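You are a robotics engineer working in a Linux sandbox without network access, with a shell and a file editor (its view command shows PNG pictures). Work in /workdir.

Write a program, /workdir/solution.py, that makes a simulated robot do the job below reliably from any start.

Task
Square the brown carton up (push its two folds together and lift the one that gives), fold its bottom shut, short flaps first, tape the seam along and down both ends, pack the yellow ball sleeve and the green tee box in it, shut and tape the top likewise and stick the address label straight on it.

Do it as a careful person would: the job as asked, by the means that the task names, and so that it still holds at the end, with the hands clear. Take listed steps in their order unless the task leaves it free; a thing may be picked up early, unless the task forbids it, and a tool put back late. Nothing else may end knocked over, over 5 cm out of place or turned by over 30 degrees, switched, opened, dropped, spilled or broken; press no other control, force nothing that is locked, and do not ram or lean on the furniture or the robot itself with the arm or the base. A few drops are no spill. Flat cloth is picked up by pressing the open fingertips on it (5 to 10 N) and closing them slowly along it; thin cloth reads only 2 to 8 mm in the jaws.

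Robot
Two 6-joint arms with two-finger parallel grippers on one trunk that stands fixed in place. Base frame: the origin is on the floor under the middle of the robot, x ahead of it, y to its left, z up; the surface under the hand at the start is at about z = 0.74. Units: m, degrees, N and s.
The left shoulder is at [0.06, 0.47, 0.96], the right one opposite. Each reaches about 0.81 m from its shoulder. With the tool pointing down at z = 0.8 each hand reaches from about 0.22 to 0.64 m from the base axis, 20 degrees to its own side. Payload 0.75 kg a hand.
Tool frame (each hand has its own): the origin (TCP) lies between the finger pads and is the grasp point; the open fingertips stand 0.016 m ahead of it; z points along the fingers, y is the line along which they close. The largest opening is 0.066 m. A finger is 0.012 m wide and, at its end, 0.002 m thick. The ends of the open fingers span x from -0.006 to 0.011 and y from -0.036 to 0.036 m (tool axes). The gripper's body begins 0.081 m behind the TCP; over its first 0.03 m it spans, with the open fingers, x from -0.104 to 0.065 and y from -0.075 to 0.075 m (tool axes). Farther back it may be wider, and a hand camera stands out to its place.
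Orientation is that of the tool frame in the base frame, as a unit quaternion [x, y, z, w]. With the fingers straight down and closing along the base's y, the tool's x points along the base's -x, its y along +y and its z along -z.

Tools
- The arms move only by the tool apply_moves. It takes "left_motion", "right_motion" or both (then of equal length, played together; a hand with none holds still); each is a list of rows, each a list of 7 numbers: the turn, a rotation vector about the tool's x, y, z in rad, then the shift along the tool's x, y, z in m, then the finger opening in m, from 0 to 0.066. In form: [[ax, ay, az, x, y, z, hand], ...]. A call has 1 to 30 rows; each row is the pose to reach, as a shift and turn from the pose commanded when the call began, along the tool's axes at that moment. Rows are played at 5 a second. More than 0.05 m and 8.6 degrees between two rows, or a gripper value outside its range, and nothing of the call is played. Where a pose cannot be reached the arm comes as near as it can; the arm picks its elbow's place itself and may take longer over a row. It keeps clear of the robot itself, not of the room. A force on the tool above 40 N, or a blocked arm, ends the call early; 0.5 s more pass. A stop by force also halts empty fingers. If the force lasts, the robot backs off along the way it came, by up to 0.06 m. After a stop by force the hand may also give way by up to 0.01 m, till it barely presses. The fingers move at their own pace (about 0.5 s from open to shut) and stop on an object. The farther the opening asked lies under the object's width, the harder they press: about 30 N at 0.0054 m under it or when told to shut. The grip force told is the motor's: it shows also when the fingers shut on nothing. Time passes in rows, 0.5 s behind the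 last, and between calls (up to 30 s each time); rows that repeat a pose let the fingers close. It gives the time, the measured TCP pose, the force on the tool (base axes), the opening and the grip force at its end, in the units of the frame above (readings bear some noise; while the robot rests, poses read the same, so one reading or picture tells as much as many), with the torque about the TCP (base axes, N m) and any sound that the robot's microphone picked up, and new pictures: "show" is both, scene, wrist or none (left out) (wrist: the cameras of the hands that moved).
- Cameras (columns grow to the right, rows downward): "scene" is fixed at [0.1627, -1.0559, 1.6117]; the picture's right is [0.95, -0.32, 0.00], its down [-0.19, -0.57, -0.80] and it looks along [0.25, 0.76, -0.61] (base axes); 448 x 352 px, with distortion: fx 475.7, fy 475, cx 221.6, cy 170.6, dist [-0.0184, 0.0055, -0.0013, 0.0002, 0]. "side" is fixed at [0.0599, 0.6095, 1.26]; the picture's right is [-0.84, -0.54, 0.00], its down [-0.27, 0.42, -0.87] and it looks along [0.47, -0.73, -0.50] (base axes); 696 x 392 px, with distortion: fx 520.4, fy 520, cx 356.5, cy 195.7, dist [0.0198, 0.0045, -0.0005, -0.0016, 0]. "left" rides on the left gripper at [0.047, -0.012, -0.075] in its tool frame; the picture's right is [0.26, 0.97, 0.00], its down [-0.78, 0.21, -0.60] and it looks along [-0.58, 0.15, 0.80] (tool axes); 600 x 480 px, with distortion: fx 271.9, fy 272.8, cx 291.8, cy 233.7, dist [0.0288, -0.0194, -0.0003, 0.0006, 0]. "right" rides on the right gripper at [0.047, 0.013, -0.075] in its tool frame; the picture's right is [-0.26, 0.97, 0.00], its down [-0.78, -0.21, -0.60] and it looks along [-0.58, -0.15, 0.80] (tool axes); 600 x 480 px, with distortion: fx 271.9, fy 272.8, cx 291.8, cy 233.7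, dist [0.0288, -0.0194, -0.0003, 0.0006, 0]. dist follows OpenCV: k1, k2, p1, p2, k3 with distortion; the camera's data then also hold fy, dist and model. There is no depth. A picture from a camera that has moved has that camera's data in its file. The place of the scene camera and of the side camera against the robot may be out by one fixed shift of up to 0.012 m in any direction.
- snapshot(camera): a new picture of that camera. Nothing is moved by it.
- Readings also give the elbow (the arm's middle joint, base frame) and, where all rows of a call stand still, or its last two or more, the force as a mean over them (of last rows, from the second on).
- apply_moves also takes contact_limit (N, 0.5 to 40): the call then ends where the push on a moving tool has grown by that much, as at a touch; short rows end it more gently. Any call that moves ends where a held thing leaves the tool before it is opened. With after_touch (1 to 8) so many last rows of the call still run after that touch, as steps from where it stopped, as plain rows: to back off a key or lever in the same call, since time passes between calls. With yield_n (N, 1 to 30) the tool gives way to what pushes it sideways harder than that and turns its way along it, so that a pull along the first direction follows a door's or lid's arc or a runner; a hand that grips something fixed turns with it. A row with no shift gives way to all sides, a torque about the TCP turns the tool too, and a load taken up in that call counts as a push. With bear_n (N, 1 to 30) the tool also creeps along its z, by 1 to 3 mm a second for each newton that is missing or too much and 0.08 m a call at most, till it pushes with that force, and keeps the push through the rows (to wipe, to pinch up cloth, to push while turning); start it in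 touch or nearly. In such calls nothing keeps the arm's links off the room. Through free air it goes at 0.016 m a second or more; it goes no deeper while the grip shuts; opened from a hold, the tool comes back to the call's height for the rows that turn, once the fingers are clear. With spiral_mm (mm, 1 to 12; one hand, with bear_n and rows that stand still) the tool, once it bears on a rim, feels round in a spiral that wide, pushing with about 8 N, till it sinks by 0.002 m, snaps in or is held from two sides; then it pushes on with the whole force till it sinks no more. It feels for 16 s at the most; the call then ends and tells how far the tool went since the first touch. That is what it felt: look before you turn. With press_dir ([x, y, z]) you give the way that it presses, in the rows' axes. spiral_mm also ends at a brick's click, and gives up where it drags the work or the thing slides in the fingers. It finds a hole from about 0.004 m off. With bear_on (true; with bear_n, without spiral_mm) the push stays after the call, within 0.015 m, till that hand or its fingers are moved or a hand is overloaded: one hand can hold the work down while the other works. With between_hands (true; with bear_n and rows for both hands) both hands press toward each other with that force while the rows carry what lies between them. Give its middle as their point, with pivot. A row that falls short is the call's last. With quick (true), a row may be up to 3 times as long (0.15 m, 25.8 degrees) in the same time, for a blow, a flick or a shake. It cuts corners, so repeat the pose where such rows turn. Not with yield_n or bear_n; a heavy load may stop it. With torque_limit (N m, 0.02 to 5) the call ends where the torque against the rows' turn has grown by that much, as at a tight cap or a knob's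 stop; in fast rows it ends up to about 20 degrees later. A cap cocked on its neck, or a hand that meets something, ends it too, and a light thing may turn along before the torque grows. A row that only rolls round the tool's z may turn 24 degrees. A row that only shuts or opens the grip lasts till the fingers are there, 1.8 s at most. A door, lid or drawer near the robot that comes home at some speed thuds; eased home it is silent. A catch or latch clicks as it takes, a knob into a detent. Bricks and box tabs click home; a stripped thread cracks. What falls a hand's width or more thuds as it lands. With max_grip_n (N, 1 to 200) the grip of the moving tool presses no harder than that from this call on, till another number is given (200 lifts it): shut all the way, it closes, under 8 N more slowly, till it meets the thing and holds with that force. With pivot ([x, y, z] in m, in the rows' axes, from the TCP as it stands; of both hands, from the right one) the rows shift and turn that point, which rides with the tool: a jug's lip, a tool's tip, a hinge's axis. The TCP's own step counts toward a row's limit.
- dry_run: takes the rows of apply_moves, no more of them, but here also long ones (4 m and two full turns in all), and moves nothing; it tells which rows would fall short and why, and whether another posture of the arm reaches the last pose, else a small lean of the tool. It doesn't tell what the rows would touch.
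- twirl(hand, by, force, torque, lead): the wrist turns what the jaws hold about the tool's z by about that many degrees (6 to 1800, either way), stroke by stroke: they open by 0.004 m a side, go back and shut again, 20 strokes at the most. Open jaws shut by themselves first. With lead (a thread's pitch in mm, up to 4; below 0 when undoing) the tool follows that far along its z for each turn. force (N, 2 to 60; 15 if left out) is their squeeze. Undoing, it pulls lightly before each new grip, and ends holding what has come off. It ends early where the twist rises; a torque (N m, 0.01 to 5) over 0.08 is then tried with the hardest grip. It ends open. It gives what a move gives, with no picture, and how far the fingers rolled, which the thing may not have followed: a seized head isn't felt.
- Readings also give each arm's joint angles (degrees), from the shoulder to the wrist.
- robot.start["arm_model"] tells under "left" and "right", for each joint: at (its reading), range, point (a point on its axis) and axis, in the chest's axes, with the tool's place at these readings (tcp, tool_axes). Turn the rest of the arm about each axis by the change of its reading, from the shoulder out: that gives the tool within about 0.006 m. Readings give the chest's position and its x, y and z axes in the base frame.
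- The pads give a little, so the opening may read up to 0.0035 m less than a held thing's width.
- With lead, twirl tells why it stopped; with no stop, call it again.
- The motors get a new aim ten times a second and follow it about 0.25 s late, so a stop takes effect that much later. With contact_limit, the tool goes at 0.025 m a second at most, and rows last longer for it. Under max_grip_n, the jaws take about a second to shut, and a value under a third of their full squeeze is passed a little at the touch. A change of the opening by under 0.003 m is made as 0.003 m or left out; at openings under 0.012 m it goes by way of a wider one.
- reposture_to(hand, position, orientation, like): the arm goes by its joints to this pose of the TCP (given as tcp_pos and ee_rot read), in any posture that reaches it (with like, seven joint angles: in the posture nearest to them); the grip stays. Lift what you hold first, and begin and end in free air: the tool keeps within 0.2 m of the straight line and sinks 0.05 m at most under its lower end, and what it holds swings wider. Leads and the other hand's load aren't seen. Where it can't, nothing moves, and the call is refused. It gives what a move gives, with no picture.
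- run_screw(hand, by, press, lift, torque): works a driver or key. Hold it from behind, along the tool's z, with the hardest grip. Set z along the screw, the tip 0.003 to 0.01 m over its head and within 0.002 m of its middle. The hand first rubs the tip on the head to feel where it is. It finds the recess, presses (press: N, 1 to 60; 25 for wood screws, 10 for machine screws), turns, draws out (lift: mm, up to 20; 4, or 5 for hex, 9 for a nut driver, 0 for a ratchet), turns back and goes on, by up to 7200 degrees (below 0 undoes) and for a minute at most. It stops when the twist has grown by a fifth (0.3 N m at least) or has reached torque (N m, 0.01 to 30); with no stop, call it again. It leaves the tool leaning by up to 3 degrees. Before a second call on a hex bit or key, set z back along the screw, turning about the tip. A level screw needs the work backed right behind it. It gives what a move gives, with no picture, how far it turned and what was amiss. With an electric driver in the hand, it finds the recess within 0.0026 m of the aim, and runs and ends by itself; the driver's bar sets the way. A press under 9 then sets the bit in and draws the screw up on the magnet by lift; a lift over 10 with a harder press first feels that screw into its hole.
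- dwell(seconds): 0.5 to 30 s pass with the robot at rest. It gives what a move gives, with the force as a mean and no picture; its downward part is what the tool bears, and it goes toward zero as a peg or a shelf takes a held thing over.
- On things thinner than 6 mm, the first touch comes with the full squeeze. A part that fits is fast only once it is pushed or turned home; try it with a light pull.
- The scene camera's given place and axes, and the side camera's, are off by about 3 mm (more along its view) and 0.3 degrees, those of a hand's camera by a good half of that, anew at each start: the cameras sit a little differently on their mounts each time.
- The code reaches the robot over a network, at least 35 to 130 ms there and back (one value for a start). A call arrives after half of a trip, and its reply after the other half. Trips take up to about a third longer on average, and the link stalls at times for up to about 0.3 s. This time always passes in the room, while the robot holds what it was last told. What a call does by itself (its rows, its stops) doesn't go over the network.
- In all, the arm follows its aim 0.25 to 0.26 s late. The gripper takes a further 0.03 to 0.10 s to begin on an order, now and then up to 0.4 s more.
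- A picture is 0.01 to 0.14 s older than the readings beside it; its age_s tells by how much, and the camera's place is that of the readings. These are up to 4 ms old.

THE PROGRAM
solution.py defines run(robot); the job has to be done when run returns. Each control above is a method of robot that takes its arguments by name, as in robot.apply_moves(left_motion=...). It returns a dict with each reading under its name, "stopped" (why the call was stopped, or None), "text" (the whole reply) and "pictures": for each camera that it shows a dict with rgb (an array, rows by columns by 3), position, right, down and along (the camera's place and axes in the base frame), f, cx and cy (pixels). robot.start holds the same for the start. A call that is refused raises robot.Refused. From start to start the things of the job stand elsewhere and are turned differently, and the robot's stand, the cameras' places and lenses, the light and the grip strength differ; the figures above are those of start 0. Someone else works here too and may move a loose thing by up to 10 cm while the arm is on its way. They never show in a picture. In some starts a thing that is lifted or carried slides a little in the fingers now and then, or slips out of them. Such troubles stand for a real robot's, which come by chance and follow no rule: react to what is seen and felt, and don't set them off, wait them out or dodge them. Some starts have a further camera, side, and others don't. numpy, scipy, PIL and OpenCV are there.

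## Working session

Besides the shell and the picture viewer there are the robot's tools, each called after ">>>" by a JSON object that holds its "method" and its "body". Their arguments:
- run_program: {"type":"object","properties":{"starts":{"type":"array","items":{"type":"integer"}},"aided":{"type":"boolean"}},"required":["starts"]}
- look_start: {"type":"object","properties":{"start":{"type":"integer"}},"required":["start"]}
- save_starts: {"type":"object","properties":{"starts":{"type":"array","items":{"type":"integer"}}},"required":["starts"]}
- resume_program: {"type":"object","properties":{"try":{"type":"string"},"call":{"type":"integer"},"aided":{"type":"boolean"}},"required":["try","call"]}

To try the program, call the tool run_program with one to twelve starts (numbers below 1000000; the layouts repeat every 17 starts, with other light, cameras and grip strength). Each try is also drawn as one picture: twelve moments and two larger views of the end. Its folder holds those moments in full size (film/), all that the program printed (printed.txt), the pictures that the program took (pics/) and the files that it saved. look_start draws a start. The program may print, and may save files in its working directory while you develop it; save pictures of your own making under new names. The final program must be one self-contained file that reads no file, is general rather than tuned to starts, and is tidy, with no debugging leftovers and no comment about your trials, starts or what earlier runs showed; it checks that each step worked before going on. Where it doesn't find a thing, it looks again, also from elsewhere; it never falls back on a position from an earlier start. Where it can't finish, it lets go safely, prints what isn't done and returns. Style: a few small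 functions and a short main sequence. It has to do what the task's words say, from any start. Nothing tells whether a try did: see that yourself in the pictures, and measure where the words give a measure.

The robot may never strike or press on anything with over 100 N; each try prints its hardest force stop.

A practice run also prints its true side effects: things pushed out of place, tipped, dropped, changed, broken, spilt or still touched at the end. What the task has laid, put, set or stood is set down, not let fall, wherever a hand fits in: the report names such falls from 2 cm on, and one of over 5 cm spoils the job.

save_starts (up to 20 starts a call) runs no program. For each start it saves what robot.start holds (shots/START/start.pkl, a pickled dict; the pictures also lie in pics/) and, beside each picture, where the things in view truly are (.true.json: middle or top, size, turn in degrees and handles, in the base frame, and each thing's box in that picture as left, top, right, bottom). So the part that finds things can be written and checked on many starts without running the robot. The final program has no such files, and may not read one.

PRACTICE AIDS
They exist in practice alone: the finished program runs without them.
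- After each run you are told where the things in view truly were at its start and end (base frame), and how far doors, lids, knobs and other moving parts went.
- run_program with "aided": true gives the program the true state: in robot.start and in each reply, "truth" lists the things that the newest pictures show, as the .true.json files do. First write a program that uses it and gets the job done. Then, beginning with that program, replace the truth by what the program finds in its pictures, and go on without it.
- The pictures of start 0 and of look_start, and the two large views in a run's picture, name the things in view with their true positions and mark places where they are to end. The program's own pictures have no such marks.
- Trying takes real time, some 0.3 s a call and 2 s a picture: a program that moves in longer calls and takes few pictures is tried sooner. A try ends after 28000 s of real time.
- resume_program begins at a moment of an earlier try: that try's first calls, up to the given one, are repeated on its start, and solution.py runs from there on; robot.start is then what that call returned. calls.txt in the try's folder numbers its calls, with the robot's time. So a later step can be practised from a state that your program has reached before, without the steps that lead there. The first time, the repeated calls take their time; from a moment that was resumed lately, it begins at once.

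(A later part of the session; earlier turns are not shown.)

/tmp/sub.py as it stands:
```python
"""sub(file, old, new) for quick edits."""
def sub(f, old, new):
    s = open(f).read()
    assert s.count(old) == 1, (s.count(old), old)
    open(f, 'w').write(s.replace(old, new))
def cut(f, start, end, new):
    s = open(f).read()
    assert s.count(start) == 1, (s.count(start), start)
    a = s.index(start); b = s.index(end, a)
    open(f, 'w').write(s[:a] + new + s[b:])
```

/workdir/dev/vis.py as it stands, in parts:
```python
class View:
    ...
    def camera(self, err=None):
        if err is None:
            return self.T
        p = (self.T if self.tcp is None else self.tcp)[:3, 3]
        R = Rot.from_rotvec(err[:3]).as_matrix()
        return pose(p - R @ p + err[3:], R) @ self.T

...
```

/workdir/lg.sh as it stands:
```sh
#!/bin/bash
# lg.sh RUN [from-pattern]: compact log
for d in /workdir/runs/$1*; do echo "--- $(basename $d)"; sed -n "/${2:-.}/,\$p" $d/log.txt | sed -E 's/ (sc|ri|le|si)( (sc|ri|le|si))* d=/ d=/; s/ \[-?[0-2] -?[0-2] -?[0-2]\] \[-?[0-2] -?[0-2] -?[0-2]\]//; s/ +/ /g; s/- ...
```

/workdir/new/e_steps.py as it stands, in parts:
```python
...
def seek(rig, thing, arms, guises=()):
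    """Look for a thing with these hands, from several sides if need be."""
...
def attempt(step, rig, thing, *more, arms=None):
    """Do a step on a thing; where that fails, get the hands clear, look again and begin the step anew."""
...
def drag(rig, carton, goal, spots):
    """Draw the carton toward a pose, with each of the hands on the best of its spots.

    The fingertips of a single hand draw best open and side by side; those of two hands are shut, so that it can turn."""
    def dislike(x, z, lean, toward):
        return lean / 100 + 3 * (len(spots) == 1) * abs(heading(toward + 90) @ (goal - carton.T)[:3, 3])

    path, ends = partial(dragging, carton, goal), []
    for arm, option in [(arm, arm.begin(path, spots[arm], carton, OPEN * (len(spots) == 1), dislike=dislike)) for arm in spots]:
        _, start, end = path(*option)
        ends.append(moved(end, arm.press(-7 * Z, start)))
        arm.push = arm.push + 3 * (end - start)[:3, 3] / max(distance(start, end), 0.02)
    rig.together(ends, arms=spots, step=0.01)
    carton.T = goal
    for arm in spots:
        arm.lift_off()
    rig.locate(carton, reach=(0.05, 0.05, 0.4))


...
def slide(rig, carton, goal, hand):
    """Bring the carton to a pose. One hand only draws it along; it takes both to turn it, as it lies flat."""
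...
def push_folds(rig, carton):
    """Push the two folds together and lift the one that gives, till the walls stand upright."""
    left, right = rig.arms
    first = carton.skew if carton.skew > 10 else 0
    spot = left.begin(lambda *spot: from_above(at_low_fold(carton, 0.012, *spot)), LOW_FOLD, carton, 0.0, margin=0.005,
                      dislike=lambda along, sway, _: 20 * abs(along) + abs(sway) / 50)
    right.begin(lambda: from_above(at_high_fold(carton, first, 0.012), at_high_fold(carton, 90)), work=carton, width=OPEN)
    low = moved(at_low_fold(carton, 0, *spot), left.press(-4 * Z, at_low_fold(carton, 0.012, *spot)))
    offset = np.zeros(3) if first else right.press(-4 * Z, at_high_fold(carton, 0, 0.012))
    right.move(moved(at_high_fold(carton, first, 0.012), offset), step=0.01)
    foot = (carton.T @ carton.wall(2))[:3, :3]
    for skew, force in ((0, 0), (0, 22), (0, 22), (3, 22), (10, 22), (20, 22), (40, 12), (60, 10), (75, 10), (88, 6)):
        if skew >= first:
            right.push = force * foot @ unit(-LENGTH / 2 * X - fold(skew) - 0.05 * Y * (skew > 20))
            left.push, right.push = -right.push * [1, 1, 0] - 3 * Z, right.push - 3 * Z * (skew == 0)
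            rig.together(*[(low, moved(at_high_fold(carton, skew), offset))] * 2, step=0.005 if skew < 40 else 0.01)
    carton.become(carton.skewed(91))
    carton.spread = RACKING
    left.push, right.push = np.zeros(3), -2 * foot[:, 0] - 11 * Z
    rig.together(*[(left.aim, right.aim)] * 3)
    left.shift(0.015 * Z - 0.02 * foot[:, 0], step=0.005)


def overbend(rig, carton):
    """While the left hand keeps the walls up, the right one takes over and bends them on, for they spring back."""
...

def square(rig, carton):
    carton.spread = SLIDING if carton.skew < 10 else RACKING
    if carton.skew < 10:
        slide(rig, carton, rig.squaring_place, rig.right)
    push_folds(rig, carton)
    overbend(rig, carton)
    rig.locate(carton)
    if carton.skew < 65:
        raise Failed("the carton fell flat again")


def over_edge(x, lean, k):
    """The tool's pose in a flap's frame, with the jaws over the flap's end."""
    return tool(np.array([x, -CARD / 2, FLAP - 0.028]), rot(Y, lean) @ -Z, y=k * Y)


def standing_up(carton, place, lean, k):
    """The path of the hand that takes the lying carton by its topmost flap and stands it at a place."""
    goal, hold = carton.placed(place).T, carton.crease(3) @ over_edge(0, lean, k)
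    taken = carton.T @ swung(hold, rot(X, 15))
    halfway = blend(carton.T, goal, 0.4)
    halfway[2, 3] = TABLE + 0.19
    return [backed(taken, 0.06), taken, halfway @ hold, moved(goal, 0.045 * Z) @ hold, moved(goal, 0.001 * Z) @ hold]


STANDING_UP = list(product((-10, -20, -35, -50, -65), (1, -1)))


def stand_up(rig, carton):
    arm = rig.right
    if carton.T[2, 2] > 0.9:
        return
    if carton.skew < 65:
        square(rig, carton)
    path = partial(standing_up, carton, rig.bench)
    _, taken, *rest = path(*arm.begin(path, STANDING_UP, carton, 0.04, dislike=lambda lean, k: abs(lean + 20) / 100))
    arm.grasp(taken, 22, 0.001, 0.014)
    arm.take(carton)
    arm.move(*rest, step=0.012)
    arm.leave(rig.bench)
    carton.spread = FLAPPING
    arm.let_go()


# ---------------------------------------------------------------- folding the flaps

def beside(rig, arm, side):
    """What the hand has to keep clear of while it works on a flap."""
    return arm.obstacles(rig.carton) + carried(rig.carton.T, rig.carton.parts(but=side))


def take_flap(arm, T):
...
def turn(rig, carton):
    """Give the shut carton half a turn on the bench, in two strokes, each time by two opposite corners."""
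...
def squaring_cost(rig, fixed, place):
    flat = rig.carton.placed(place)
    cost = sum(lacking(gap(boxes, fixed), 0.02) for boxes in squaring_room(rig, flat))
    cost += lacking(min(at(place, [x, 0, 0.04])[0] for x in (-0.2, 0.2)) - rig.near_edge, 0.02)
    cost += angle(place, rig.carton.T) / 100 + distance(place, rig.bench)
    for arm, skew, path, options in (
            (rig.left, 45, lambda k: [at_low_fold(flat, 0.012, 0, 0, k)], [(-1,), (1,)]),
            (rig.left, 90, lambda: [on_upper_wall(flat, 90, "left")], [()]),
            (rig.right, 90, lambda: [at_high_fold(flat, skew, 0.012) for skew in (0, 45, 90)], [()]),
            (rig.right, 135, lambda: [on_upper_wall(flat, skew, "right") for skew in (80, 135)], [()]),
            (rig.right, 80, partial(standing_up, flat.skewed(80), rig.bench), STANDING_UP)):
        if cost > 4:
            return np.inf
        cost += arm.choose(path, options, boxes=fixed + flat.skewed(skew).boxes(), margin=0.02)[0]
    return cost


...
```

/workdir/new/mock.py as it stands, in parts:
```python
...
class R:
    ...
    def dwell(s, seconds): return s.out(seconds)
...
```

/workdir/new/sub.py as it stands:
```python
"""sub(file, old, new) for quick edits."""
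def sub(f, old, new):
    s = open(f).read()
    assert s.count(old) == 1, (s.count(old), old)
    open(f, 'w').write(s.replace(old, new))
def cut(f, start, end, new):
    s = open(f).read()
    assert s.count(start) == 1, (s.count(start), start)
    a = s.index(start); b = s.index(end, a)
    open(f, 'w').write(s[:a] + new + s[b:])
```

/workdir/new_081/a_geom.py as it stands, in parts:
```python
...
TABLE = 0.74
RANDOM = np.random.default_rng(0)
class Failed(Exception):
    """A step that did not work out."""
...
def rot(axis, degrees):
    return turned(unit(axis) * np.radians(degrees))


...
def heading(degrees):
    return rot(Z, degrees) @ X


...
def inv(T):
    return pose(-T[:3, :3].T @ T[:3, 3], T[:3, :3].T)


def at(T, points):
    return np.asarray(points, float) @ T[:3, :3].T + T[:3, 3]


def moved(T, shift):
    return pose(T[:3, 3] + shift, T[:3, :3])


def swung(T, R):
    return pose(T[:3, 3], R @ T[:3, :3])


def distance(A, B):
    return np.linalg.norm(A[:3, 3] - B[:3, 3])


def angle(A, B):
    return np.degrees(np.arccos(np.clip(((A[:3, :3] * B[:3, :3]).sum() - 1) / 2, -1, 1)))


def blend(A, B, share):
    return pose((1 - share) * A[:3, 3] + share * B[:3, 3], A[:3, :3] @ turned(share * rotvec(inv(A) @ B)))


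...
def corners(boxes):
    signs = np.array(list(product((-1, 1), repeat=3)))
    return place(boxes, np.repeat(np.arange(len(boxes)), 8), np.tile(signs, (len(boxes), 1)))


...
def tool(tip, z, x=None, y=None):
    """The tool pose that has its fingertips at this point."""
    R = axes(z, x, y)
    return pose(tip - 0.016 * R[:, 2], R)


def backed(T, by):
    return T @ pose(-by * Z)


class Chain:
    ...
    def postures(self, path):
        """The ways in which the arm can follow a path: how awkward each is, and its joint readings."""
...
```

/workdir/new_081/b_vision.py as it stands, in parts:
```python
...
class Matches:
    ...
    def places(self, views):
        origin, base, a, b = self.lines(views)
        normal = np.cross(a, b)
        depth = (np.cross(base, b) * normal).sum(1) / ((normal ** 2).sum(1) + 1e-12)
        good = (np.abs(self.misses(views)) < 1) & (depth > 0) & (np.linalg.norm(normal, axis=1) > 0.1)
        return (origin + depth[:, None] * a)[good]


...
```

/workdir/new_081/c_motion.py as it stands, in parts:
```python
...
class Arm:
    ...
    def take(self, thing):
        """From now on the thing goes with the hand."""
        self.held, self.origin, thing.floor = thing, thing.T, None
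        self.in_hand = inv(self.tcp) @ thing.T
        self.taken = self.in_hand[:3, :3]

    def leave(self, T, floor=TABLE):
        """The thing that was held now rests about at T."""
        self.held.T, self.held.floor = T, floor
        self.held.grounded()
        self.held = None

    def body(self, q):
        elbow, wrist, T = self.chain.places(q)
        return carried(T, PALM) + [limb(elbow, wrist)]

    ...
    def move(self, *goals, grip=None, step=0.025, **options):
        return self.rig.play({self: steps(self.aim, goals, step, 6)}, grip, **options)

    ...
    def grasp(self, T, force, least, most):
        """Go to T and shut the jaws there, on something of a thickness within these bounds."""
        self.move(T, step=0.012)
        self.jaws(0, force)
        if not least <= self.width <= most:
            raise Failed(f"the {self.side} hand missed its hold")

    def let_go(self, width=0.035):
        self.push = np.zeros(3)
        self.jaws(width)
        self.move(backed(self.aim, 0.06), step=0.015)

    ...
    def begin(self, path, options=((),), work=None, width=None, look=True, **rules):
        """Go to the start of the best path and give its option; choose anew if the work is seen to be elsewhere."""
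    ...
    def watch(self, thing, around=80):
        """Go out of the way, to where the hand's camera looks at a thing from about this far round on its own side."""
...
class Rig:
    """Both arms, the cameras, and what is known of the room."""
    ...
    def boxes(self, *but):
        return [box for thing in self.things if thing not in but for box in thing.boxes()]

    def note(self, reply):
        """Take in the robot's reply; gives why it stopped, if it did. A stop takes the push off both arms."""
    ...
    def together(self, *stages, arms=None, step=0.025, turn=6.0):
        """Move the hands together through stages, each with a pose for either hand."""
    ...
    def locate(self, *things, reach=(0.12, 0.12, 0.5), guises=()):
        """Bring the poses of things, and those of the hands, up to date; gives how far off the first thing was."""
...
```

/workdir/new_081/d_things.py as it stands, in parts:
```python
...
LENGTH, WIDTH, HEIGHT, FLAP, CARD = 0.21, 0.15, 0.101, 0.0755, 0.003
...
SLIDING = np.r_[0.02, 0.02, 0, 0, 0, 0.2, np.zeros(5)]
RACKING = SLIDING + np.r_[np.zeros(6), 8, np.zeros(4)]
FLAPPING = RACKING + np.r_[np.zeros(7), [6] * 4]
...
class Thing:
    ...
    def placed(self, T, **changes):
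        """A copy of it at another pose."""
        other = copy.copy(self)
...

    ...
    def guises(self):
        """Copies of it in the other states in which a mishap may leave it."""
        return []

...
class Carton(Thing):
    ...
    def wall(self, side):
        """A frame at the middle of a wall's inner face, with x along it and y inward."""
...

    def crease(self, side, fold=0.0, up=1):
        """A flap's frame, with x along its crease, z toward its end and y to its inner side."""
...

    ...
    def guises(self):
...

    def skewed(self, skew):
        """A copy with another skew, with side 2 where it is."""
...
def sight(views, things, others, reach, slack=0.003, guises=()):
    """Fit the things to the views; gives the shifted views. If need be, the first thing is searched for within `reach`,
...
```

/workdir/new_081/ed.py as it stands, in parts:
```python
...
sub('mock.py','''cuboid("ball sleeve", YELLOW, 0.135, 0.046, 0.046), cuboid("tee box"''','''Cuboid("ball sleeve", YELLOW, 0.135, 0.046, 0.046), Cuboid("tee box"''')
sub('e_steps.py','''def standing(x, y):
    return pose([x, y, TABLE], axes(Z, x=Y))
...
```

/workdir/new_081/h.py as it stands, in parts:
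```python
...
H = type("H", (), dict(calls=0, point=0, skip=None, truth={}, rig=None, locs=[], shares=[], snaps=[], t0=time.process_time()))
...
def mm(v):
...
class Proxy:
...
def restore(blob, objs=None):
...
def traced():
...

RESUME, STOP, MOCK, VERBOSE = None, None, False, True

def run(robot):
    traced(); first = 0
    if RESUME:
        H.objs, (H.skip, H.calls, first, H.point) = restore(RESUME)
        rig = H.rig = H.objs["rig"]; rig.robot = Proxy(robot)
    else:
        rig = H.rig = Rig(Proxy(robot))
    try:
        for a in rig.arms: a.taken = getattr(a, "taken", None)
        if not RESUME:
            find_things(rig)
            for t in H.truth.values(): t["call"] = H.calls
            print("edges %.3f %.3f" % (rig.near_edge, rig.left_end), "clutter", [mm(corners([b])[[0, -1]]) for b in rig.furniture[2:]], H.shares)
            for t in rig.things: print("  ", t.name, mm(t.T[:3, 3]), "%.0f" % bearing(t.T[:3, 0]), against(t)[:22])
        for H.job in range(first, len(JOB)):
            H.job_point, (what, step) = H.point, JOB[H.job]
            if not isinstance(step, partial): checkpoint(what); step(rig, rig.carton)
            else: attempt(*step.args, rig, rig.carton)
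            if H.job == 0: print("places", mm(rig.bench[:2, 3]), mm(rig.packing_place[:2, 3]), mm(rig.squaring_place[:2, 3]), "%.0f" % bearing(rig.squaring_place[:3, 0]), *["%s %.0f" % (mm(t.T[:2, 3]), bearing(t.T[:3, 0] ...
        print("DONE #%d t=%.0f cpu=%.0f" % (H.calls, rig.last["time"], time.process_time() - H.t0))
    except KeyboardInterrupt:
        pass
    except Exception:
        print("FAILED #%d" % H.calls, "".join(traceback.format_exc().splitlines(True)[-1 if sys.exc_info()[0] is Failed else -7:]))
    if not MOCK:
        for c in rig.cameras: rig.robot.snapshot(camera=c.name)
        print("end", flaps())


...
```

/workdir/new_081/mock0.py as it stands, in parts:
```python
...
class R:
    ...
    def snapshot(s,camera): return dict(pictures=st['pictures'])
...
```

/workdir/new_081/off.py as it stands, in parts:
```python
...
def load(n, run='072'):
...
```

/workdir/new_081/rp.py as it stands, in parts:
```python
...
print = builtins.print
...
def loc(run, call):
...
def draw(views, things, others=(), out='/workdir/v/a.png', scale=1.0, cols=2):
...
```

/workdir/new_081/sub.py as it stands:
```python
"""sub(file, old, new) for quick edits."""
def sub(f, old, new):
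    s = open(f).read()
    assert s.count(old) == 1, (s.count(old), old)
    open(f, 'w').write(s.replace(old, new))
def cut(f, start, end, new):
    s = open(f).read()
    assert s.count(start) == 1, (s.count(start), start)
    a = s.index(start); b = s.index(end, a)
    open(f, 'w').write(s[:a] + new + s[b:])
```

```bash
cd /workdir && W=200 ./lg.sh 086_start23 "== .* square" | head -95
```

```text
--- 086_start23
== 4 square #150 t=237 cpu=75
 #157 see slide/drag 0.97 d=2 [447 -283] 68 sk 2 err [-3 -1 0] 0 w2
 r slide/drag cost 0.09 [0, 0, 0, -45] [ 24 26 100 5 53 68]
 #159 press r slide/drag [0 0 0] [-3. -2. 15.]
 #166 see slide/drag 0.95 d=66 [396 -231] 57 sk 2 err [-3 0 0] 0 w2
 #173 see slide/drag 0.92 d=2 [396 -233] 57 sk 2 err [-3 -2 0] 0 w2
 r slide/drag cost 0.05 [0, 0, 0, -45] [ 34 23 104 5 51 78]
 #175 press r slide/drag [0 0 0] [-4. -3. 12.]
 #182 see slide/drag 0.92 d=43 [384 -220] 55 sk 2 err [-4 -1 0] 0 w2
 #190 see slide/drag 0.97 d=1 [384 -220] 55 sk 2 err [-4 -2 0] 0 w2
 l slide/drag cost 1.29 [0.14, 0.03, 30.0, -45.0] [ 59 56 51 -13 43 14]
 #198 see slide/drag 0.97 d=1 [384 -221] 55 sk 2 err [-4 -2 0] 0 w2
 r slide/drag cost 0.05 [0.14, 0.03, 0.0, 0.0] [ 22 6 132 5 41 21]
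 #200 press l slide/drag [0 0 -1] [-4. 7. 10.]
 #201 press r slide/drag [0 0 -1] [ 0. -1. 6.]
 #209 see slide/drag 0.97 d=71 [379 -205] 77 sk 2 err [-5 -2 0] 0 w2
 #215 see slide/drag 0.94 d=1 [380 -205] 77 sk 2 err [-4 -2 0] 0 w2
 l slide/drag cost 0.38 [0.14, 0.03, 30.0, -45.0] [ 63 44 73 -19 33 23]
 #222 see slide/drag 0.95 d=1 [380 -206] 77 sk 2 err [-4 -3 0] 0 w2
 r slide/drag cost 0.02 [0.14, 0.03, 0.0, 0.0] [ 20 13 122 5 44 19]
 #225 press l slide/drag [0 0 2] [ 2. -3. 3.]
 #227 press r slide/drag [0 0 -2] [-4. 0. 13.]
 #234 see slide/drag 0.95 d=70 [380 -208] 78 sk 2 err [-4 -2 0] 0 w2
 #240 see slide/drag 0.94 d=0 [380 -208] 78 sk 2 err [-4 -2 0] 0 w2
 l slide/drag cost 0.38 [0.14, 0.03, 30.0, -45.0] [ 63 44 73 -19 33 24]
 #246 see slide/drag 0.95 d=1 [381 -208] 78 sk 2 err [-4 -1 0] 0 w2
 r slide/drag cost 0.02 [0.14, 0.03, 0.0, 0.0] [ 19 13 122 5 44 18]
 #248 press l slide/drag [0 0 1] [-3. 6. 12.]
 #249 press r slide/drag [0 0 -1] [-2. -1. 13.]
 #257 see slide/drag 0.93 d=68 [382 -210] 79 sk 2 err [-4 -1 0] 0 w2
 #263 see slide/drag 0.94 d=1 [382 -211] 79 sk 2 err [-4 -2 0] 0 w2
 l slide/drag cost 0.38 [0.14, 0.03, 30.0, -45.0] [ 64 45 73 -19 33 24]
 #270 see slide/drag 0.94 d=1 [382 -212] 79 sk 2 err [-4 -3 0] 0 w2
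 r slide/drag cost 0.02 [0.14, 0.03, 0.0, 0.0] [ 18 13 121 5 44 17]
 #272 press l slide/drag [0 0 1] [-4. 8. 11.]
 #273 press r slide/drag [0 0 -1] [-4. -1. 12.]
 #281 see slide/drag 0.92 d=66 [382 -213] 80 sk 2 err [-4 -2 0] 0 w2
 #287 see slide/drag 0.95 d=1 [383 -212] 80 sk 2 err [-3 -1 0] 0 w2
 l slide/drag cost 0.38 [0.14, 0.03, 30.0, -45.0] [ 64 45 73 -20 34 24]
 #294 see slide/drag 0.95 d=1 [383 -213] 80 sk 2 err [-3 -2 0] 0 w2
 r slide/drag cost 0.02 [0.14, 0.03, 0.0, 0.0] [ 18 14 120 5 45 17]
 #296 press l slide/drag [0 0 1] [-4. 8. 12.]
 #297 press r slide/drag [0 0 -1] [-3. -2. 12.]
 #305 see slide/drag 0.95 d=49 [379 -210] 84 sk 2 err [-4 -3 0] 1 w2
 #311 see slide/drag 0.99 d=1 [378 -210] 84 sk 2 err [-4 -2 0] 1 w2
 l slide/drag cost 0.27 [0.14, 0.08, 15.0, -90.0] [ 63 46 65 4 54 -36]
 #317 see slide/drag 0.98 d=1 [379 -209] 84 sk 2 err [-4 -2 0] 1 w2
 r slide/drag cost 0.01 [0.14, 0.03, 0.0, 0.0] [ 18 14 119 5 45 17]
 #320 press l slide/drag [0 0 -2] [ 0. 1. 14.]
 #321 press r slide/drag [0 0 -1] [-2. -1. 15.]
 #328 see slide/drag 0.99 d=9 [363 -196] 91 sk 2 err [-5 -3 0] 0 w2
Beginning a step anew, as the does not slide into place.
 #340 see 0.97 d=2 [363 -196] 91 sk 2 err [-5 -2 0] 0 w2
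 #349 see square/push_folds 0.97 d=1 [363 -197] 91 sk 2 err [-4 -3 0] 0 w2
 l square/push_folds cost 0.11 [0, 0, 1] [ 49 37 100 73 27 -21]
 #357 see square/push_folds 0.97 d=2 [363 -199] 91 sk 2 err [-4 -5 0] 0 w2
 r square/push_folds cost 0.17 [] [ -12 17 129 53 52 -141]
 #359 press l square/push_folds [0 0 1] [-7. 10. 12.]
 #360 press r square/push_folds [0 0 -1] [-4. 0. 4.]
 #381 see square/overbend 0.95 d=11 [1 -1 -3] [-2 1 0] [364 -129] 91 sk 94 err [-4 -1 0] -1 w93
 l square/overbend cost 0.08 [] [ 55 33 67 20 52 -49]
 #384 press l square/overbend [0 0 2] [-3. 4. 7.]
 #386 press r square/overbend [0 0 0] [-3. -3. 16.]
 #400 see square 0.96 d=7 [364 -150] 92 sk 78 err [-5 -1 0] 0 w78
== 5 stand_up #401 t=517 cpu=104
 #405 REFUSED reposture_to it found no way there; nothing moved
 #413 see stand_up 0.96 d=1 [365 -150] 92 sk 79 err [-5 -1 0] 0 w78
 r stand_up cost 1.21 [-20, 1] [100 10 152 -91 72 74]
 #415 move/play right hand out of reach, approached as far as the arm can: row 6 (row 6: the arm would meet the robot's body; short by 0.005 m and 0.0 degrees)
 #416 grasp r stand_up w=40.0 f=0
Beginning a step anew, as a move ended early (out of reach).
 #429 see 0.97 d=1 [365 -151] 92 sk 78 err [-4 -2 0] 0 w78
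 why: 2 of 10 options have postures
 why: 0.08 [-10, 1] body furniture1 6 body other -5 front -7
 why: 0.30 [-20, 1] body furniture1 5 body other -4 front -7
 #439 see stand_up 0.96 d=0 [365 -151] 92 sk 78 err [-5 -2 0] 0 w78
 r stand_up cost 3.93 [-20, 1] [100 11 152 -92 72 75]
 #441 move/play right hand out of reach, approached as far as the arm can: row 6 (row 6: the arm would meet the robot's body; short by 0.011 m and 0.0 degrees)
 #442 grasp r stand_up w=40.0 f=0
Beginning a step anew, as a move ended early (out of reach).
 #455 see 0.97 d=1 [365 -151] 92 sk 78 err [-5 -2 0] 0 w78
 why: 2 of 10 options have postures
 why: 0.08 [-10, 1] body furniture1 6 body other -5 front -7
 why: 0.29 [-20, 1] body furniture1 5 body other -4 front -7
 r stand_up cost inf None False
Beginning a step anew, as the right hand has no room for its work.
 #468 see 0.97 d=0 [365 -151] 92 sk 78 err [-5 -2 0] 0 w78
 why: 2 of 10 options have postures
 why: 0.08 [-10, 1] body furniture1 6 body other -4 front -7
 why: 0.29 [-20, 1] body furniture1 5 body other -4 front -7
 r stand_up cost inf None False
Beginning a step anew, as the right hand has no room for its work.
 #481 see 0.97 d=0 [365 -151] 92 sk 78 err [-5 -2 0] 0 w78
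 why: 2 of 10 options have postures
```

```bash
cd /workdir; grep -h -o "the arm would meet[^;]*" runs/*/log.txt 2>/dev/null | sort | uniq -c; grep -l "meet the robot" runs/*/log.txt; grep -h "r stand_up cost" runs/0[6-8]*/log.txt | sort | uniq | cut -c1-90 | head -30
```

```text
      2 the arm would meet the robot's body
runs/086_start23/log.txt
  r stand_up cost 0.21 [-20, 1] [  82   13  146 -119   65   81]
  r stand_up cost 0.23 [-20, 1] [  88   22  129 -104   66   67]
  r stand_up cost 0.28 [-20, 1] [  79   13  146 -124   66   76]
  r stand_up cost 0.35 [-20, 1] [  83   18  137 -111   63   70]
  r stand_up cost 0.36 [-20, 1] [ 90  20 132 -86  73  65]
  r stand_up cost 0.41 [-10, 1] [  92   13  145 -107   68   74]
  r stand_up cost 0.41 [-20, 1] [ 91  23 125 -98  71  60]
  r stand_up cost 0.42 [-20, 1] [  70   12  150 -148   61   86]
  r stand_up cost 0.46 [-20, 1] [  77   11  152 -131   66   79]
  r stand_up cost 0.47 [-20, 1] [  85   21  131 -104   68   64]
  r stand_up cost 0.49 [-20, 1] [  92   13  146 -110   65   77]
  r stand_up cost 0.51 [-20, 1] [  71   12  148 -143   61   85]
  r stand_up cost 0.53 [-10, 1] [111  24 123 -68  88  66]
  r stand_up cost 0.67 [-10, 1] [  74    9  154 -131   63   81]
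  r stand_up cost 0.70 [-35, 1] [  76   15  148 -137   66   90]
  r stand_up cost 0.74 [-20, 1] [  82   19  133 -106   65   68]
  r stand_up cost 0.75 [-20, 1] [  71   13  148 -143   61   84]
  r stand_up cost 0.91 [-20, 1] [  97   14  149 -109   72   76]
  r stand_up cost 1.21 [-20, 1] [100  10 152 -91  72  74]
  r stand_up cost 1.59 [-35, 1] [  76   14  150 -138   66   87]
  r stand_up cost 3.86 [-20, 1] [100  11 152 -92  72  75]
  r stand_up cost 3.93 [-20, 1] [100  11 152 -92  72  75]
  r stand_up cost inf None False
```

View /workdir/start0/pics/000_scene.png

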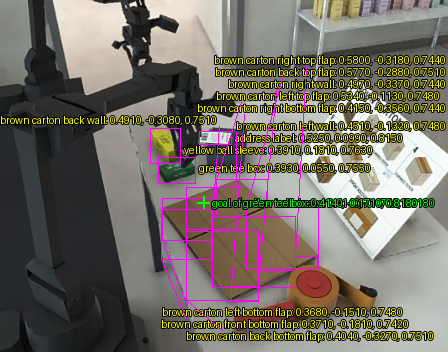

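```bash
cd /workdir/new && cat > t8.py <<'E'
from rp import *
rig, views, things, k = loc('086_start23', 413)
sight(views, things, rig.boxes(*things), (0.1,0.1,0.5))
arm = rig.right
path = standing_up(rig.carton, rig.bench, -20, 1)
for c, qs in arm.chain.postures(path):
    for q in qs[:6]:
        e, w, T = arm.nominal.places(q); print(np.degrees(q).round(), mm(e), mm(w), mm(T[:3,3]), corners(arm.body(q))[:,0].min().round(3))
for q in ([97,14,149,-109,72,76],[92,13,146,-110,65,77],[111,24,123,-68,88,66],[74,9,154,-131,63,81],[70,12,150,-148,61,86],[82,13,146,-119,65,81]):
    e, w, T = arm.nominal.places(np.radians(q)); print(q, mm(e), mm(w), mm(T[:3,3]))
E
python3 t8.py; W=200 ../lg.sh 086_start23 "== 5" | sed -n '26,44p'
```

```text
[100.  11. 152. -91.  72.  75.] [40 -356 1243] [25 -269 956] [208 -214 898] -0.017
[ 95.  13. 151. -97.  71.  76.] [50 -346 1239] [43 -262 951] [226 -207 894] 0.001
[  90.   15.  150. -102.   69.   77.] [60 -337 1235] [61 -256 947] [244 -200 889] 0.019
[  85.   16.  148. -106.   68.   77.] [72 -329 1231] [79 -249 942] [262 -193 884] 0.036
[  83.   10.  147. -105.   62.   70.] [74 -362 1246] [88 -243 970] [268 -186 903] 0.039
[  81.    4.  145. -102.   57.   62.] [73 -391 1255] [98 -237 999] [274 -179 923] 0.038
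[97, 14, 149, -109, 72, 76] [44 -341 1237] [33 -254 950] [203 -155 909]
[92, 13, 146, -110, 65, 77] [56 -345 1239] [52 -237 959] [219 -143 902]
[111, 24, 123, -68, 88, 66] [-3 -305 1210] [-62 -153 958] [132 -141 912]
[74, 9, 154, -131, 63, 81] [89 -368 1247] [113 -284 960] [281 -188 907]
[70, 12, 150, -148, 61, 86] [101 -357 1241] [133 -270 956] [279 -141 909]
[82, 13, 146, -119, 65, 81] [77 -346 1239] [92 -239 959] [265 -150 911]
 why: 0.08 [-10, 1] body furniture1 6 body other -4 front -7
 why: 0.29 [-20, 1] body furniture1 5 body other -4 front -7
 r stand_up cost inf None False
Beginning a step anew, as the right hand has no room for its work.
 #481 see 0.97 d=0 [365 -151] 92 sk 78 err [-5 -2 0] 0 w78
 why: 2 of 10 options have postures
 why: 0.08 [-10, 1] body furniture1 6 body other -6 front -7
 why: 0.30 [-20, 1] body furniture1 5 body other -4 front -7
 #491 see stand_up 0.96 d=0 [365 -151] 92 sk 78 err [-5 -2 0] 0 w78
 r stand_up cost 3.86 [-20, 1] [100 11 152 -92 72 75]
 #494 grasp r stand_up w=5.9 f=22
== 6 shut its bottom #499 t=622 cpu=112
== 7 shut_right #500 t=623 cpu=112
 why: 42 of 126 options have postures
 why: 0.06 [0.035, -30.0, 1.0, 36.0] body other -4 front -8
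 why: 0.06 [0, -30, 1, 36] body -15 body other -28 front carton -8
 r shut_right/crease_short cost inf None False
Beginning a step anew, as the right hand has no room for its work.
 #511 see shut 0.95 d=8 [347 -45] 91 sk 78 [ 1 -1 5 0] err [-4 -2 0] 0 w79
```

```bash
cd /workdir/new && cat > t8.py <<'E'
from rp import *
rig, views, things, k = loc('086_start23', 413)
sight(views, things, rig.boxes(*things), (0.1,0.1,0.5))
for a in rig.arms:
    e, w, T = a.nominal.places(a.q); print(a.side, np.degrees(a.q).round(), mm(e), mm(w), mm(T[:3,3]))
draw([v for v in views if not v.camera.arm], things, scale=1.0)
E
python3 t8.py
```

```text
left [ 50.  26.  46.   7.  95. -53.] [180 327 1202] [365 108 1292] [372 60 1098]
right [100.  10. 152. -91.  72.  74.] [40 -359 1244] [24 -272 958] [207 -217 900]
```

View /workdir/v/a.png

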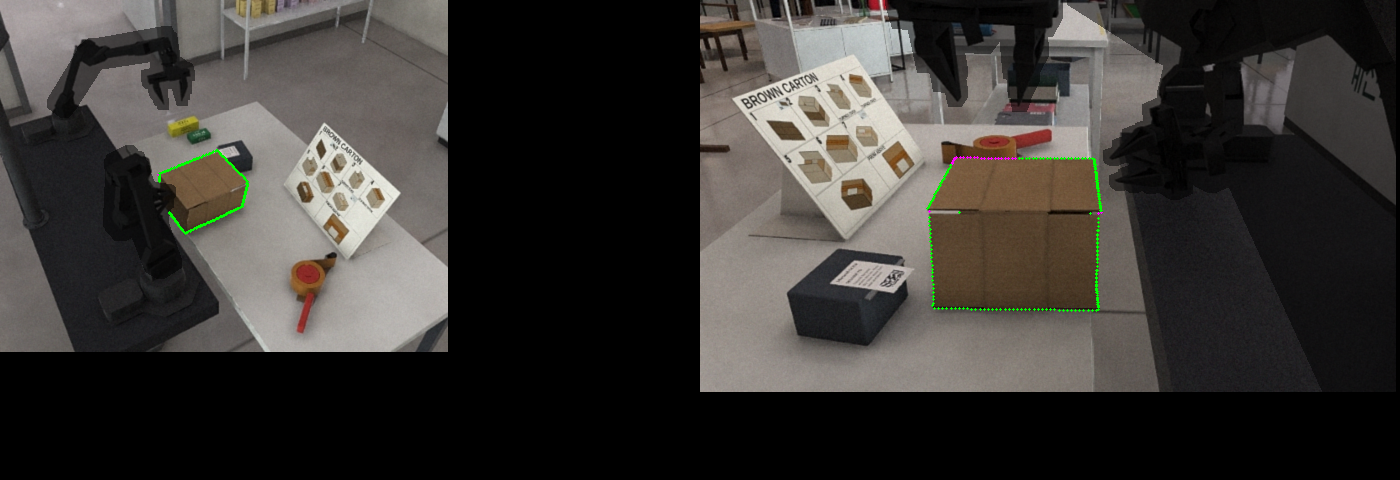

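```bash
cd /workdir && sed -n '311,317p' runs/086_start20*/calls.txt | cut -c1-150; grep -h "see square/overbend" runs/0[78]*/log.txt | grep -o " w[0-9]*$" | tr -d '\n'; cat > solution.py <<'E'
def run(robot):
    out = open("log.txt", "w")
    for k in range(4):
        r = robot.dwell(seconds=5)
        t = {t["name"]: t for t in robot.snapshot(camera="side").get("truth")}
        print(r["time"], t["brown carton"]["centre"], t["brown carton"]["yaw"], t["brown carton left wall"]["now"], r["right_wrist_force"], r["right_tcp_pos"], r["left_tcp_pos"], file=out, flush=True)
E
```

```text
311 394.5 s apply_moves
312 395.6 s apply_moves
313 397.4 s apply_moves
314 398.8 s apply_moves
315 401.1 s reposture_to
316 403.2 s reposture_to
317 404.7 s reposture_to
 w92 w96 w96 w93 w94 w94 w95 w95 w93 w95 w95 w95 w93 w95 w95 w94 w94 w94 w93 w93 w93 w95 w95 w93 w80 w80 w93 w94
```

>>> {"method": "resume_program", "body": {"try": "runs/086_start20", "call": 313, "aided": true}}

```text
start 20: the program ran to its end; ended at 420 s after 8 calls; force stops 0; side effects: mail carton right is still touched; mail carton back is still touched; mail carton left is still touched; picture: runs/088_start20/film.png
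truly, at the start (base frame, m): brown carton middle [0.513, -0.203, 0.742], turned -71.0 degrees; yellow ball sleeve middle [0.392, 0.049, 0.763], turned 103.0 degrees; brown carton inside top [0.471, -0.217, 0.818], turned -71.0 degrees; green tee box middle [0.508, 0.063, 0.755], turned 39.0 degrees; address label middle [0.613, 0.077, 0.815], turned -98.0 degrees; brown carton left bottom flap middle [0.423, -0.202, 0.748], turned to 0.0 degrees (shut 90.0, open 0.0); brown carton front bottom flap middle [0.429, -0.232, 0.742], turned to 0.0 degrees (shut 90.0, open 0.0); brown carton back bottom flap middle [0.478, -0.373, 0.751], turned to 0.0 degrees (shut 90.0, open 0.0); brown carton left wall middle [0.503, -0.174, 0.748], turned to 2.0 degrees (shut 90.0, open 0.0); brown carton right bottom flap middle [0.492, -0.401, 0.744], turned to -0.0 degrees (shut 90.0, open 0.0); brown carton back wall middle [0.562, -0.344, 0.751], turned to 178.0 degrees (shut 90.0, open 0.0); brown carton left top flap middle [0.583, -0.146, 0.748], turned to 0.0 degrees (shut 90.0, open 0.0); brown carton front top flap middle [0.597, -0.173, 0.742], turned to 0.0 degrees (shut 90.0, open 0.0); brown carton back top flap middle [0.646, -0.315, 0.751], turned to 0.0 degrees (shut 90.0, open 0.0); label feeder middle [0.648, 0.072, 0.777], turned -98.0 degrees; red tape gun middle [0.56, -0.551, 0.769], turned 24.0 degrees
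truly, at the end (base frame, m): brown carton middle [0.403, -0.008, 0.752], turned -69.0 degrees; yellow ball sleeve middle [0.489, 0.339, 0.763], turned -179.0 degrees; brown carton inside top [0.361, -0.028, 0.827], turned -69.0 degrees; green tee box middle [0.547, 0.251, 0.755], turned -180.0 degrees; address label middle [0.613, 0.077, 0.815], turned -98.0 degrees; brown carton left wall middle [0.368, 0.077, 0.833], turned to 81.7 degrees (shut 90.0, open 0.0); brown carton right wall middle [0.445, -0.122, 0.821], turned to 81.7 degrees (shut 90.0, open 0.0); brown carton left top flap middle [0.447, 0.108, 0.835], turned to 0.1 degrees (shut 90.0, open 0.0); brown carton left bottom flap middle [0.289, 0.046, 0.831], turned to 0.4 degrees (shut 90.0, open 0.0); brown carton back wall middle [0.41, -0.037, 0.902], turned to 98.3 degrees (shut 90.0, open 0.0); brown carton right top flap middle [0.524, -0.091, 0.823], turned to 0.0 degrees (shut 90.0, open 0.0); brown carton right bottom flap middle [0.366, -0.152, 0.819], turned to 0.0 degrees (shut 90.0, open 0.0); brown carton back top flap middle [0.493, -0.005, 0.905], turned to 0.0 degrees (shut 90.0, open 0.0); brown carton front top flap middle [0.486, 0.024, 0.754], turned to 0.0 degrees (shut 90.0, open 0.0); brown carton back bottom flap middle [0.327, -0.069, 0.9], turned to 0.0 degrees (shut 90.0, open 0.0); brown carton front bottom flap middle [0.32, -0.04, 0.749], turned to 0.1 degrees (shut 90.0, open 0.0)
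truly, parts that move: brown carton left bottom flap turns from 90 (shut) to 0 (open) degrees: 0 at the start, 0 to 0.5 on the way, 0.4 at the end; brown carton front bottom flap turns from 90 (shut) to 0 (open) degrees: 0 at the start, -0.1 to 0.1 on the way, 0.1 at the end; brown carton back bottom flap turns from 90 (shut) to 0 (open) degrees: 0 at the start, 0 to 0 on the way, 0 at the end; brown carton left wall turns from 90 (shut) to 0 (open) degrees: 2 at the start, 2 to 90.5 on the way, 81.7 at the end; brown carton right bottom flap turns from 90 (shut) to 0 (open) degrees: -0 at the start, -0 to -0 on the way, 0 at the end; brown carton back wall turns from 90 (shut) to 0 (open) degrees: 178 at the start, 89.5 to 178 on the way, 98.3 at the end; brown carton left top flap turns from 90 (shut) to 0 (open) degrees: 0 at the start, 0 to 0.1 on the way, 0.1 at the end; brown carton front top flap turns from 90 (shut) to 0 (open) degrees: 0 at the start, 0 to 0 on the way, 0 at the end
```

```bash
cd /workdir && cat runs/088*/log.txt | cut -c1-220; cat runs/087*/printed.txt | cut -c1-250 | head; ls runs/088*/pics runs/087*/pics | head -30
```

```text
402.9 [0.403, -0.008, 0.751] -69.0 81.5 [-0.5, -2.0, 0.4] [0.4512, -0.1431, 0.9055] [0.3632, 0.105, 0.7657]
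408.5 [0.403, -0.008, 0.751] -69.0 81.5 [-0.9, -1.7, 0.6] [0.4518, -0.1435, 0.9054] [0.363, 0.105, 0.7665]
414.1 [0.403, -0.008, 0.751] -69.0 81.5 [-1.0, -2.0, 0.2] [0.4521, -0.1437, 0.9052] [0.3631, 0.1052, 0.7672]
419.7 [0.403, -0.008, 0.752] -69.0 81.7 [-0.1, -1.4, 0.8] [0.4523, -0.1439, 0.905] [0.3633, 0.1051, 0.7678]
{'right_tcp_pos': [0.3746, -0.3871, 1.131], 'right_ee_rot': [0.855, -0.299, 0.419, -0.062], 'right_wrist_force': [-1.0, -1.4, -1.1], 'right_ft_torque': [-0.07, 0.02, -0.04], 'right_width': 0.0, 'right_grip_force': 14.9, 'right_joint angles': [34.3, -
[]
[]
[]
runs/087_start22/pics:
600_scene.json
600_scene.png
601_side.json
601_side.png
602_left.json
602_left.png

runs/088_start20/pics:
351_side.json
351_side.png
354_side.json
354_side.png
356_side.json
356_side.png
358_side.json
358_side.png
```

```bash
cd /workdir/new && python3 - <<'E'
from sub import *
sub('mk.py', "if a:\n", '''if a and a[1].startswith('@'):
    import pickle
    d = glob.glob(f'/workdir/runs/{a[0]}*')[0]
    blob = next(l[2] for l in pickle.load(open(d + '/locs.pkl', 'rb')) if l[0] == int(a[1][1:]))
    tail += 'AT = %s, base64.b64decode(%r)\\n' % (a[1][1:], base64.b64encode(blob).decode())
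elif a:
''')
sub('h.py', "RESUME, STOP, MOCK, VERBOSE = None, None, False, True", "RESUME, STOP, MOCK, VERBOSE, AT = None, None, False, True, None")
sub('h.py', "    traced(); first = 0\n", '''    traced(); first = 0
    if AT:
        H.objs, H.calls, H.job, H.job_point = restore(AT[1])[0], AT[0], 0, 0
        rig = H.rig = H.objs["rig"]; rig.robot = Proxy(robot); rig.note(rig.robot.dwell(seconds=0.5))
        try: job(rig)
        except Exception: print("FAILED #%d" % H.calls, "".join(traceback.format_exc().splitlines(True)[-1 if sys.exc_info()[0] is Failed else -7:]))
        return
''')
E
cat > x1.py <<'E'

def job(rig):
    _t = Rig.together
    def t(rig, *a, **k):
        _t(rig, *a, **k)
        rig.robot.snapshot(camera="side")
        T = H.truth; c = rig.carton; W = inv(c.T @ c.wall(2))
        top, right = (np.array(T["brown carton " + n]["centre"]) for n in ("back wall", "right wall"))
        sk = T["brown carton left wall"]["now"]; low = at(W, T["brown carton"]["centre"])
        print("  #%d" % H.calls, "w%.0f" % sk, "low", mm(low), "tip-fold", mm(at(W, at(rig.right.tcp, 0.016 * Z)) - (at(W, right) * 2 - at(W, top) * 0 - (low * [1, 2, 1] + [0.105, 0, 0]))), "F", *[np.round(W[:3, :3] @ rig.last[a.side + "_wrist_force"]) for a in rig.arms], "lag", *[mm(W[:3, :3] @ (a.tcp - a.aim)[:3, 3]) for a in rig.arms])
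    Rig.together = t
    push_folds(rig, rig.carton)
E
python3 mk.py 086_start20 @297 x1.py
```

```text
(no output)
```

>>> {"method": "resume_program", "body": {"try": "runs/086_start20", "call": 297, "aided": true}}

```text
start 20: the program ran to its end; ended at 404 s after 40 calls; force stops 0; side effects: mail carton right is still touched; mail carton back is still touched; mail carton left is still touched; picture: runs/089_start20/film.png
truly, at the start (base frame, m): brown carton middle [0.513, -0.203, 0.742], turned -71.0 degrees; yellow ball sleeve middle [0.392, 0.049, 0.763], turned 103.0 degrees; brown carton inside top [0.471, -0.217, 0.818], turned -71.0 degrees; green tee box middle [0.508, 0.063, 0.755], turned 39.0 degrees; address label middle [0.613, 0.077, 0.815], turned -98.0 degrees; brown carton left bottom flap middle [0.423, -0.202, 0.748], turned to 0.0 degrees (shut 90.0, open 0.0); brown carton front bottom flap middle [0.429, -0.232, 0.742], turned to 0.0 degrees (shut 90.0, open 0.0); brown carton back bottom flap middle [0.478, -0.373, 0.751], turned to 0.0 degrees (shut 90.0, open 0.0); brown carton left wall middle [0.503, -0.174, 0.748], turned to 2.0 degrees (shut 90.0, open 0.0); brown carton right bottom flap middle [0.492, -0.401, 0.744], turned to -0.0 degrees (shut 90.0, open 0.0); brown carton back wall middle [0.562, -0.344, 0.751], turned to 178.0 degrees (shut 90.0, open 0.0); brown carton left top flap middle [0.583, -0.146, 0.748], turned to 0.0 degrees (shut 90.0, open 0.0); brown carton front top flap middle [0.597, -0.173, 0.742], turned to 0.0 degrees (shut 90.0, open 0.0); brown carton back top flap middle [0.646, -0.315, 0.751], turned to 0.0 degrees (shut 90.0, open 0.0); label feeder middle [0.648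, 0.072, 0.777], turned -98.0 degrees; red tape gun middle [0.56, -0.551, 0.769], turned 24.0 degrees
truly, at the end (base frame, m): brown carton middle [0.402, -0.01, 0.748], turned -69.0 degrees; yellow ball sleeve middle [0.489, 0.339, 0.763], turned -179.0 degrees; green tee box middle [0.547, 0.251, 0.755], turned -180.0 degrees; address label middle [0.613, 0.077, 0.815], turned -98.0 degrees; brown carton left wall middle [0.367, 0.077, 0.828], turned to 81.9 degrees (shut 90.0, open 0.0); brown carton right wall middle [0.444, -0.122, 0.82], turned to 81.9 degrees (shut 90.0, open 0.0); brown carton left top flap middle [0.446, 0.108, 0.83], turned to 0.1 degrees (shut 90.0, open 0.0); brown carton left bottom flap middle [0.288, 0.046, 0.827], turned to 0.4 degrees (shut 90.0, open 0.0); brown carton back wall middle [0.409, -0.035, 0.9], turned to 98.1 degrees (shut 90.0, open 0.0); brown carton right top flap middle [0.523, -0.091, 0.821], turned to 0.0 degrees (shut 90.0, open 0.0); brown carton right bottom flap middle [0.365, -0.153, 0.819], turned to 0.0 degrees (shut 90.0, open 0.0); brown carton back top flap middle [0.492, -0.003, 0.901], turned to 0.0 degrees (shut 90.0, open 0.0); brown carton front top flap middle [0.484, 0.022, 0.75], turned to 0.1 degrees (shut 90.0, open 0.0); brown carton back bottom flap middle [0.326, -0.067, 0.898], turned to 0.0 degrees (shut 90.0, open 0.0); brown carton front bottom flap middle [0.319, -0.042, 0.747], turned to 0.2 degrees (shut 90.0, open 0.0); label feeder middle [0.648, 0.072, 0.777], turned -98.0 degrees
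truly, parts that move: brown carton left bottom flap turns from 90 (shut) to 0 (open) degrees: 0 at the start, 0 to 0.5 on the way, 0.4 at the end; brown carton front bottom flap turns from 90 (shut) to 0 (open) degrees: 0 at the start, -0.1 to 0.2 on the way, 0.2 at the end; brown carton back bottom flap turns from 90 (shut) to 0 (open) degrees: 0 at the start, 0 to 0 on the way, 0 at the end; brown carton left wall turns from 90 (shut) to 0 (open) degrees: 2 at the start, 2 to 90.8 on the way, 81.9 at the end; brown carton right bottom flap turns from 90 (shut) to 0 (open) degrees: -0 at the start, -0 to -0 on the way, 0 at the end; brown carton back wall turns from 90 (shut) to 0 (open) degrees: 178 at the start, 89.2 to 178 on the way, 98.1 at the end; brown carton left top flap turns from 90 (shut) to 0 (open) degrees: 0 at the start, 0 to 0.1 on the way, 0.1 at the end; brown carton front top flap turns from 90 (shut) to 0 (open) degrees: 0 at the start, 0 to 0.1 on the way, 0.1 at the end
```

```bash
cd /workdir && ./lg.sh 089
```

```text
--- 089_start20
 #303 see job/push_folds 0.99 d=1 [440 -99] 111 sk 2 err [2 0 0] 0 w2
 l job/push_folds cost 0.07 [0, 0, -1] [ 44 26 120 -66 -19 -42]
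 #310 see job/push_folds 0.94 d=1 [440 -100] 111 sk 2 err [2 -1 0] 0 w2
 r job/push_folds cost 0.09 [] [ 8 43 80 37 72 -121]
 #312 press l job/push_folds [0 0 1] [-6. 8. 12.]
 #313 press r job/push_folds [0 0 1] [-9. -3. 10.]
 #316 w2 low [-1 -1 1] tip-fold [13 -2 -1] F [-11. 11. 3.] [ 2. -2. -6.] lag [-1 1 -3] [7 0 -2]
 #318 w2 low [-2 -1 1] tip-fold [2 -2 1] F [-21. 5. 0.] [19. -1. -6.] lag [0 0 -2] [-6 0 1]
 #320 w2 low [-3 -1 2] tip-fold [0 -1 1] F [-23. 6. 1.] [20. -1. -6.] lag [0 0 -2] [-5 1 1]
 #322 w4 low [-2 -1 1] tip-fold [0 -1 2] F [-22. 7. 1.] [19. -3. -3.] lag [0 0 -2] [-6 -3 3]
 #324 w12 low [-1 -1 1] tip-fold [0 -1 1] F [-19. 4. 1.] [18. -1. -6.] lag [1 0 -2] [-6 1 1]
 #326 w23 low [-1 -1 1] tip-fold [0 0 -1] F [-19. 5. -1.] [16. 2. -4.] lag [1 0 -2] [-8 4 0]
 #328 w43 low [0 -1 2] tip-fold [0 -2 3] F [-9. 4. 1.] [ 8. 2. -4.] lag [2 0 -1] [-8 2 2]
 #330 w64 low [0 -1 3] tip-fold [-2 -2 5] F [-12. 10. 2.] [ 4. 0. 0.] lag [2 0 0] [-11 2 2]
 #332 w81 low [1 -1 3] tip-fold [0 -2 4] F [-12. 9. 1.] [ 2. 1. -1.] lag [2 0 0] [-16 1 3]
 #334 w91 low [1 0 3] tip-fold [-1 0 2] F [-4. 4. 1.] [ 1. -2. 2.] lag [3 0 0] [-8 0 3]
 #336 w90 low [2 0 4] tip-fold [-2 -1 -2] F [1. 3. 1.] [1. 1. 0.] lag [3 0 0] [-5 -1 0]
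```

```bash
cd /workdir/new && python3 - <<'E'
from sub import *
f = 'e_steps.py'
sub(f, '''    left.push, right.push = np.zeros(3), -2 * foot[:, 0] - 11 * Z
    rig.together(*[(left.aim, right.aim)] * 3)
''', '''    left.push, right.push = np.zeros(3), -2 * foot[:, 0] - 6 * Z
    rig.together(*[(left.aim, moved(right.aim, -0.003 * Z))] * 3)
''')
cut(f, 'def square(rig, carton):', '# ---------------------------------------------------------------- folding the flaps', '''def over_edge(x, lean, k):
    """The tool's pose in a flap's frame, with the jaws over the flap's end."""
    return tool(np.array([x, -CARD / 2, FLAP - 0.028]), rot(Y, lean) @ -Z, y=k * Y)


def carrying(carton, place, pitch, lean, k):
    """The path of the hand that takes the lying carton by its topmost flap and sets it down at a place."""
    goal, hold = carton.placed(place).T, carton.crease(3) @ over_edge(0, lean, k)
    taken = carton.T @ swung(hold, rot(X, pitch))
    halfway = blend(carton.T, goal, 0.4)
    halfway[2, 3] = TABLE + 0.19
    return [backed(taken, 0.06), taken, halfway @ hold, moved(goal, 0.045 * Z) @ hold, moved(goal, 0.001 * Z) @ hold]


CARRYING = list(product((22, 35), (-10, -20, -35, -50, -65), (1, -1)))


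def carry(rig, carton, place):
    arm, path = rig.right, partial(carrying, carton, place)
    rig.left.watch(carton.placed(rig.bench), 100)
    _, taken, *rest = path(*arm.begin(path, CARRYING, carton, 0.04, margin=0.02,
                                      dislike=lambda pitch, lean, k: pitch / 30 + abs(lean + 20) / 100))
    arm.grasp(taken, 22, 0.001, 0.014)
    arm.take(carton)
    arm.move(*rest, step=0.012)
    arm.leave(place)
    arm.let_go()


def square(rig, carton):
    place = carton.placed(rig.squaring_place, skew=2.0).skewed(carton.skew).T
    carton.spread = SLIDING if carton.skew < 10 else RACKING
    if carton.skew < 10:
        slide(rig, carton, place, rig.right)
    elif distance(carton.T, place) > 0.05 or angle(carton.T, place) > 15:
        carry(rig, carton, place)
    push_folds(rig, carton)
    overbend(rig, carton)
    rig.locate(carton)
    if carton.skew < 65:
        raise Failed("the carton fell flat again")


def stand_up(rig, carton):
    if carton.T[2, 2] < 0.9:
        if carton.skew < 65:
            square(rig, carton)
        carry(rig, carton, rig.bench)
    carton.spread = FLAPPING


''')
sub(f, "partial(standing_up, flat.skewed(80), rig.bench), STANDING_UP)", "partial(carrying, flat.skewed(80), rig.bench), CARRYING[:10])")
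sub(f, '''        return lean / 100 + 3 * (len(spots) == 1) * abs(heading(toward + 90) @ (goal - carton.T)[:3, 3])
''', '''        return lean / 60 + RANDOM.uniform(0, 0.2) + 3 * (len(spots) == 1) * abs(heading(toward + 90) @ (goal - carton.T)[:3, 3])
''')
sub(f, '''those of two hands are shut, so that it can turn."""''', '''those of two hands are shut, so that it can turn.
    Chance has a say in the choice, so that fingertips that slip are set on another way the next time."""''')
E
cat > x1.py <<'E'

def job(rig):
    attempt(square, rig, rig.carton)
    attempt(stand_up, rig, rig.carton)
    seek(rig, rig.carton, [rig.left])
E
cat > x2.py <<'E'

def job(rig):
    rig.locate(rig.carton, guises=rig.carton.guises(), reach=(0.12, 0.12, 0.8))
    for a in rig.arms: a.watch(rig.carton)
    attempt(square, rig, rig.carton)
    attempt(stand_up, rig, rig.carton)
    seek(rig, rig.carton, [rig.left])
E
python3 mk.py 086_start20 @334 x2.py
```

```text
(no output)
```

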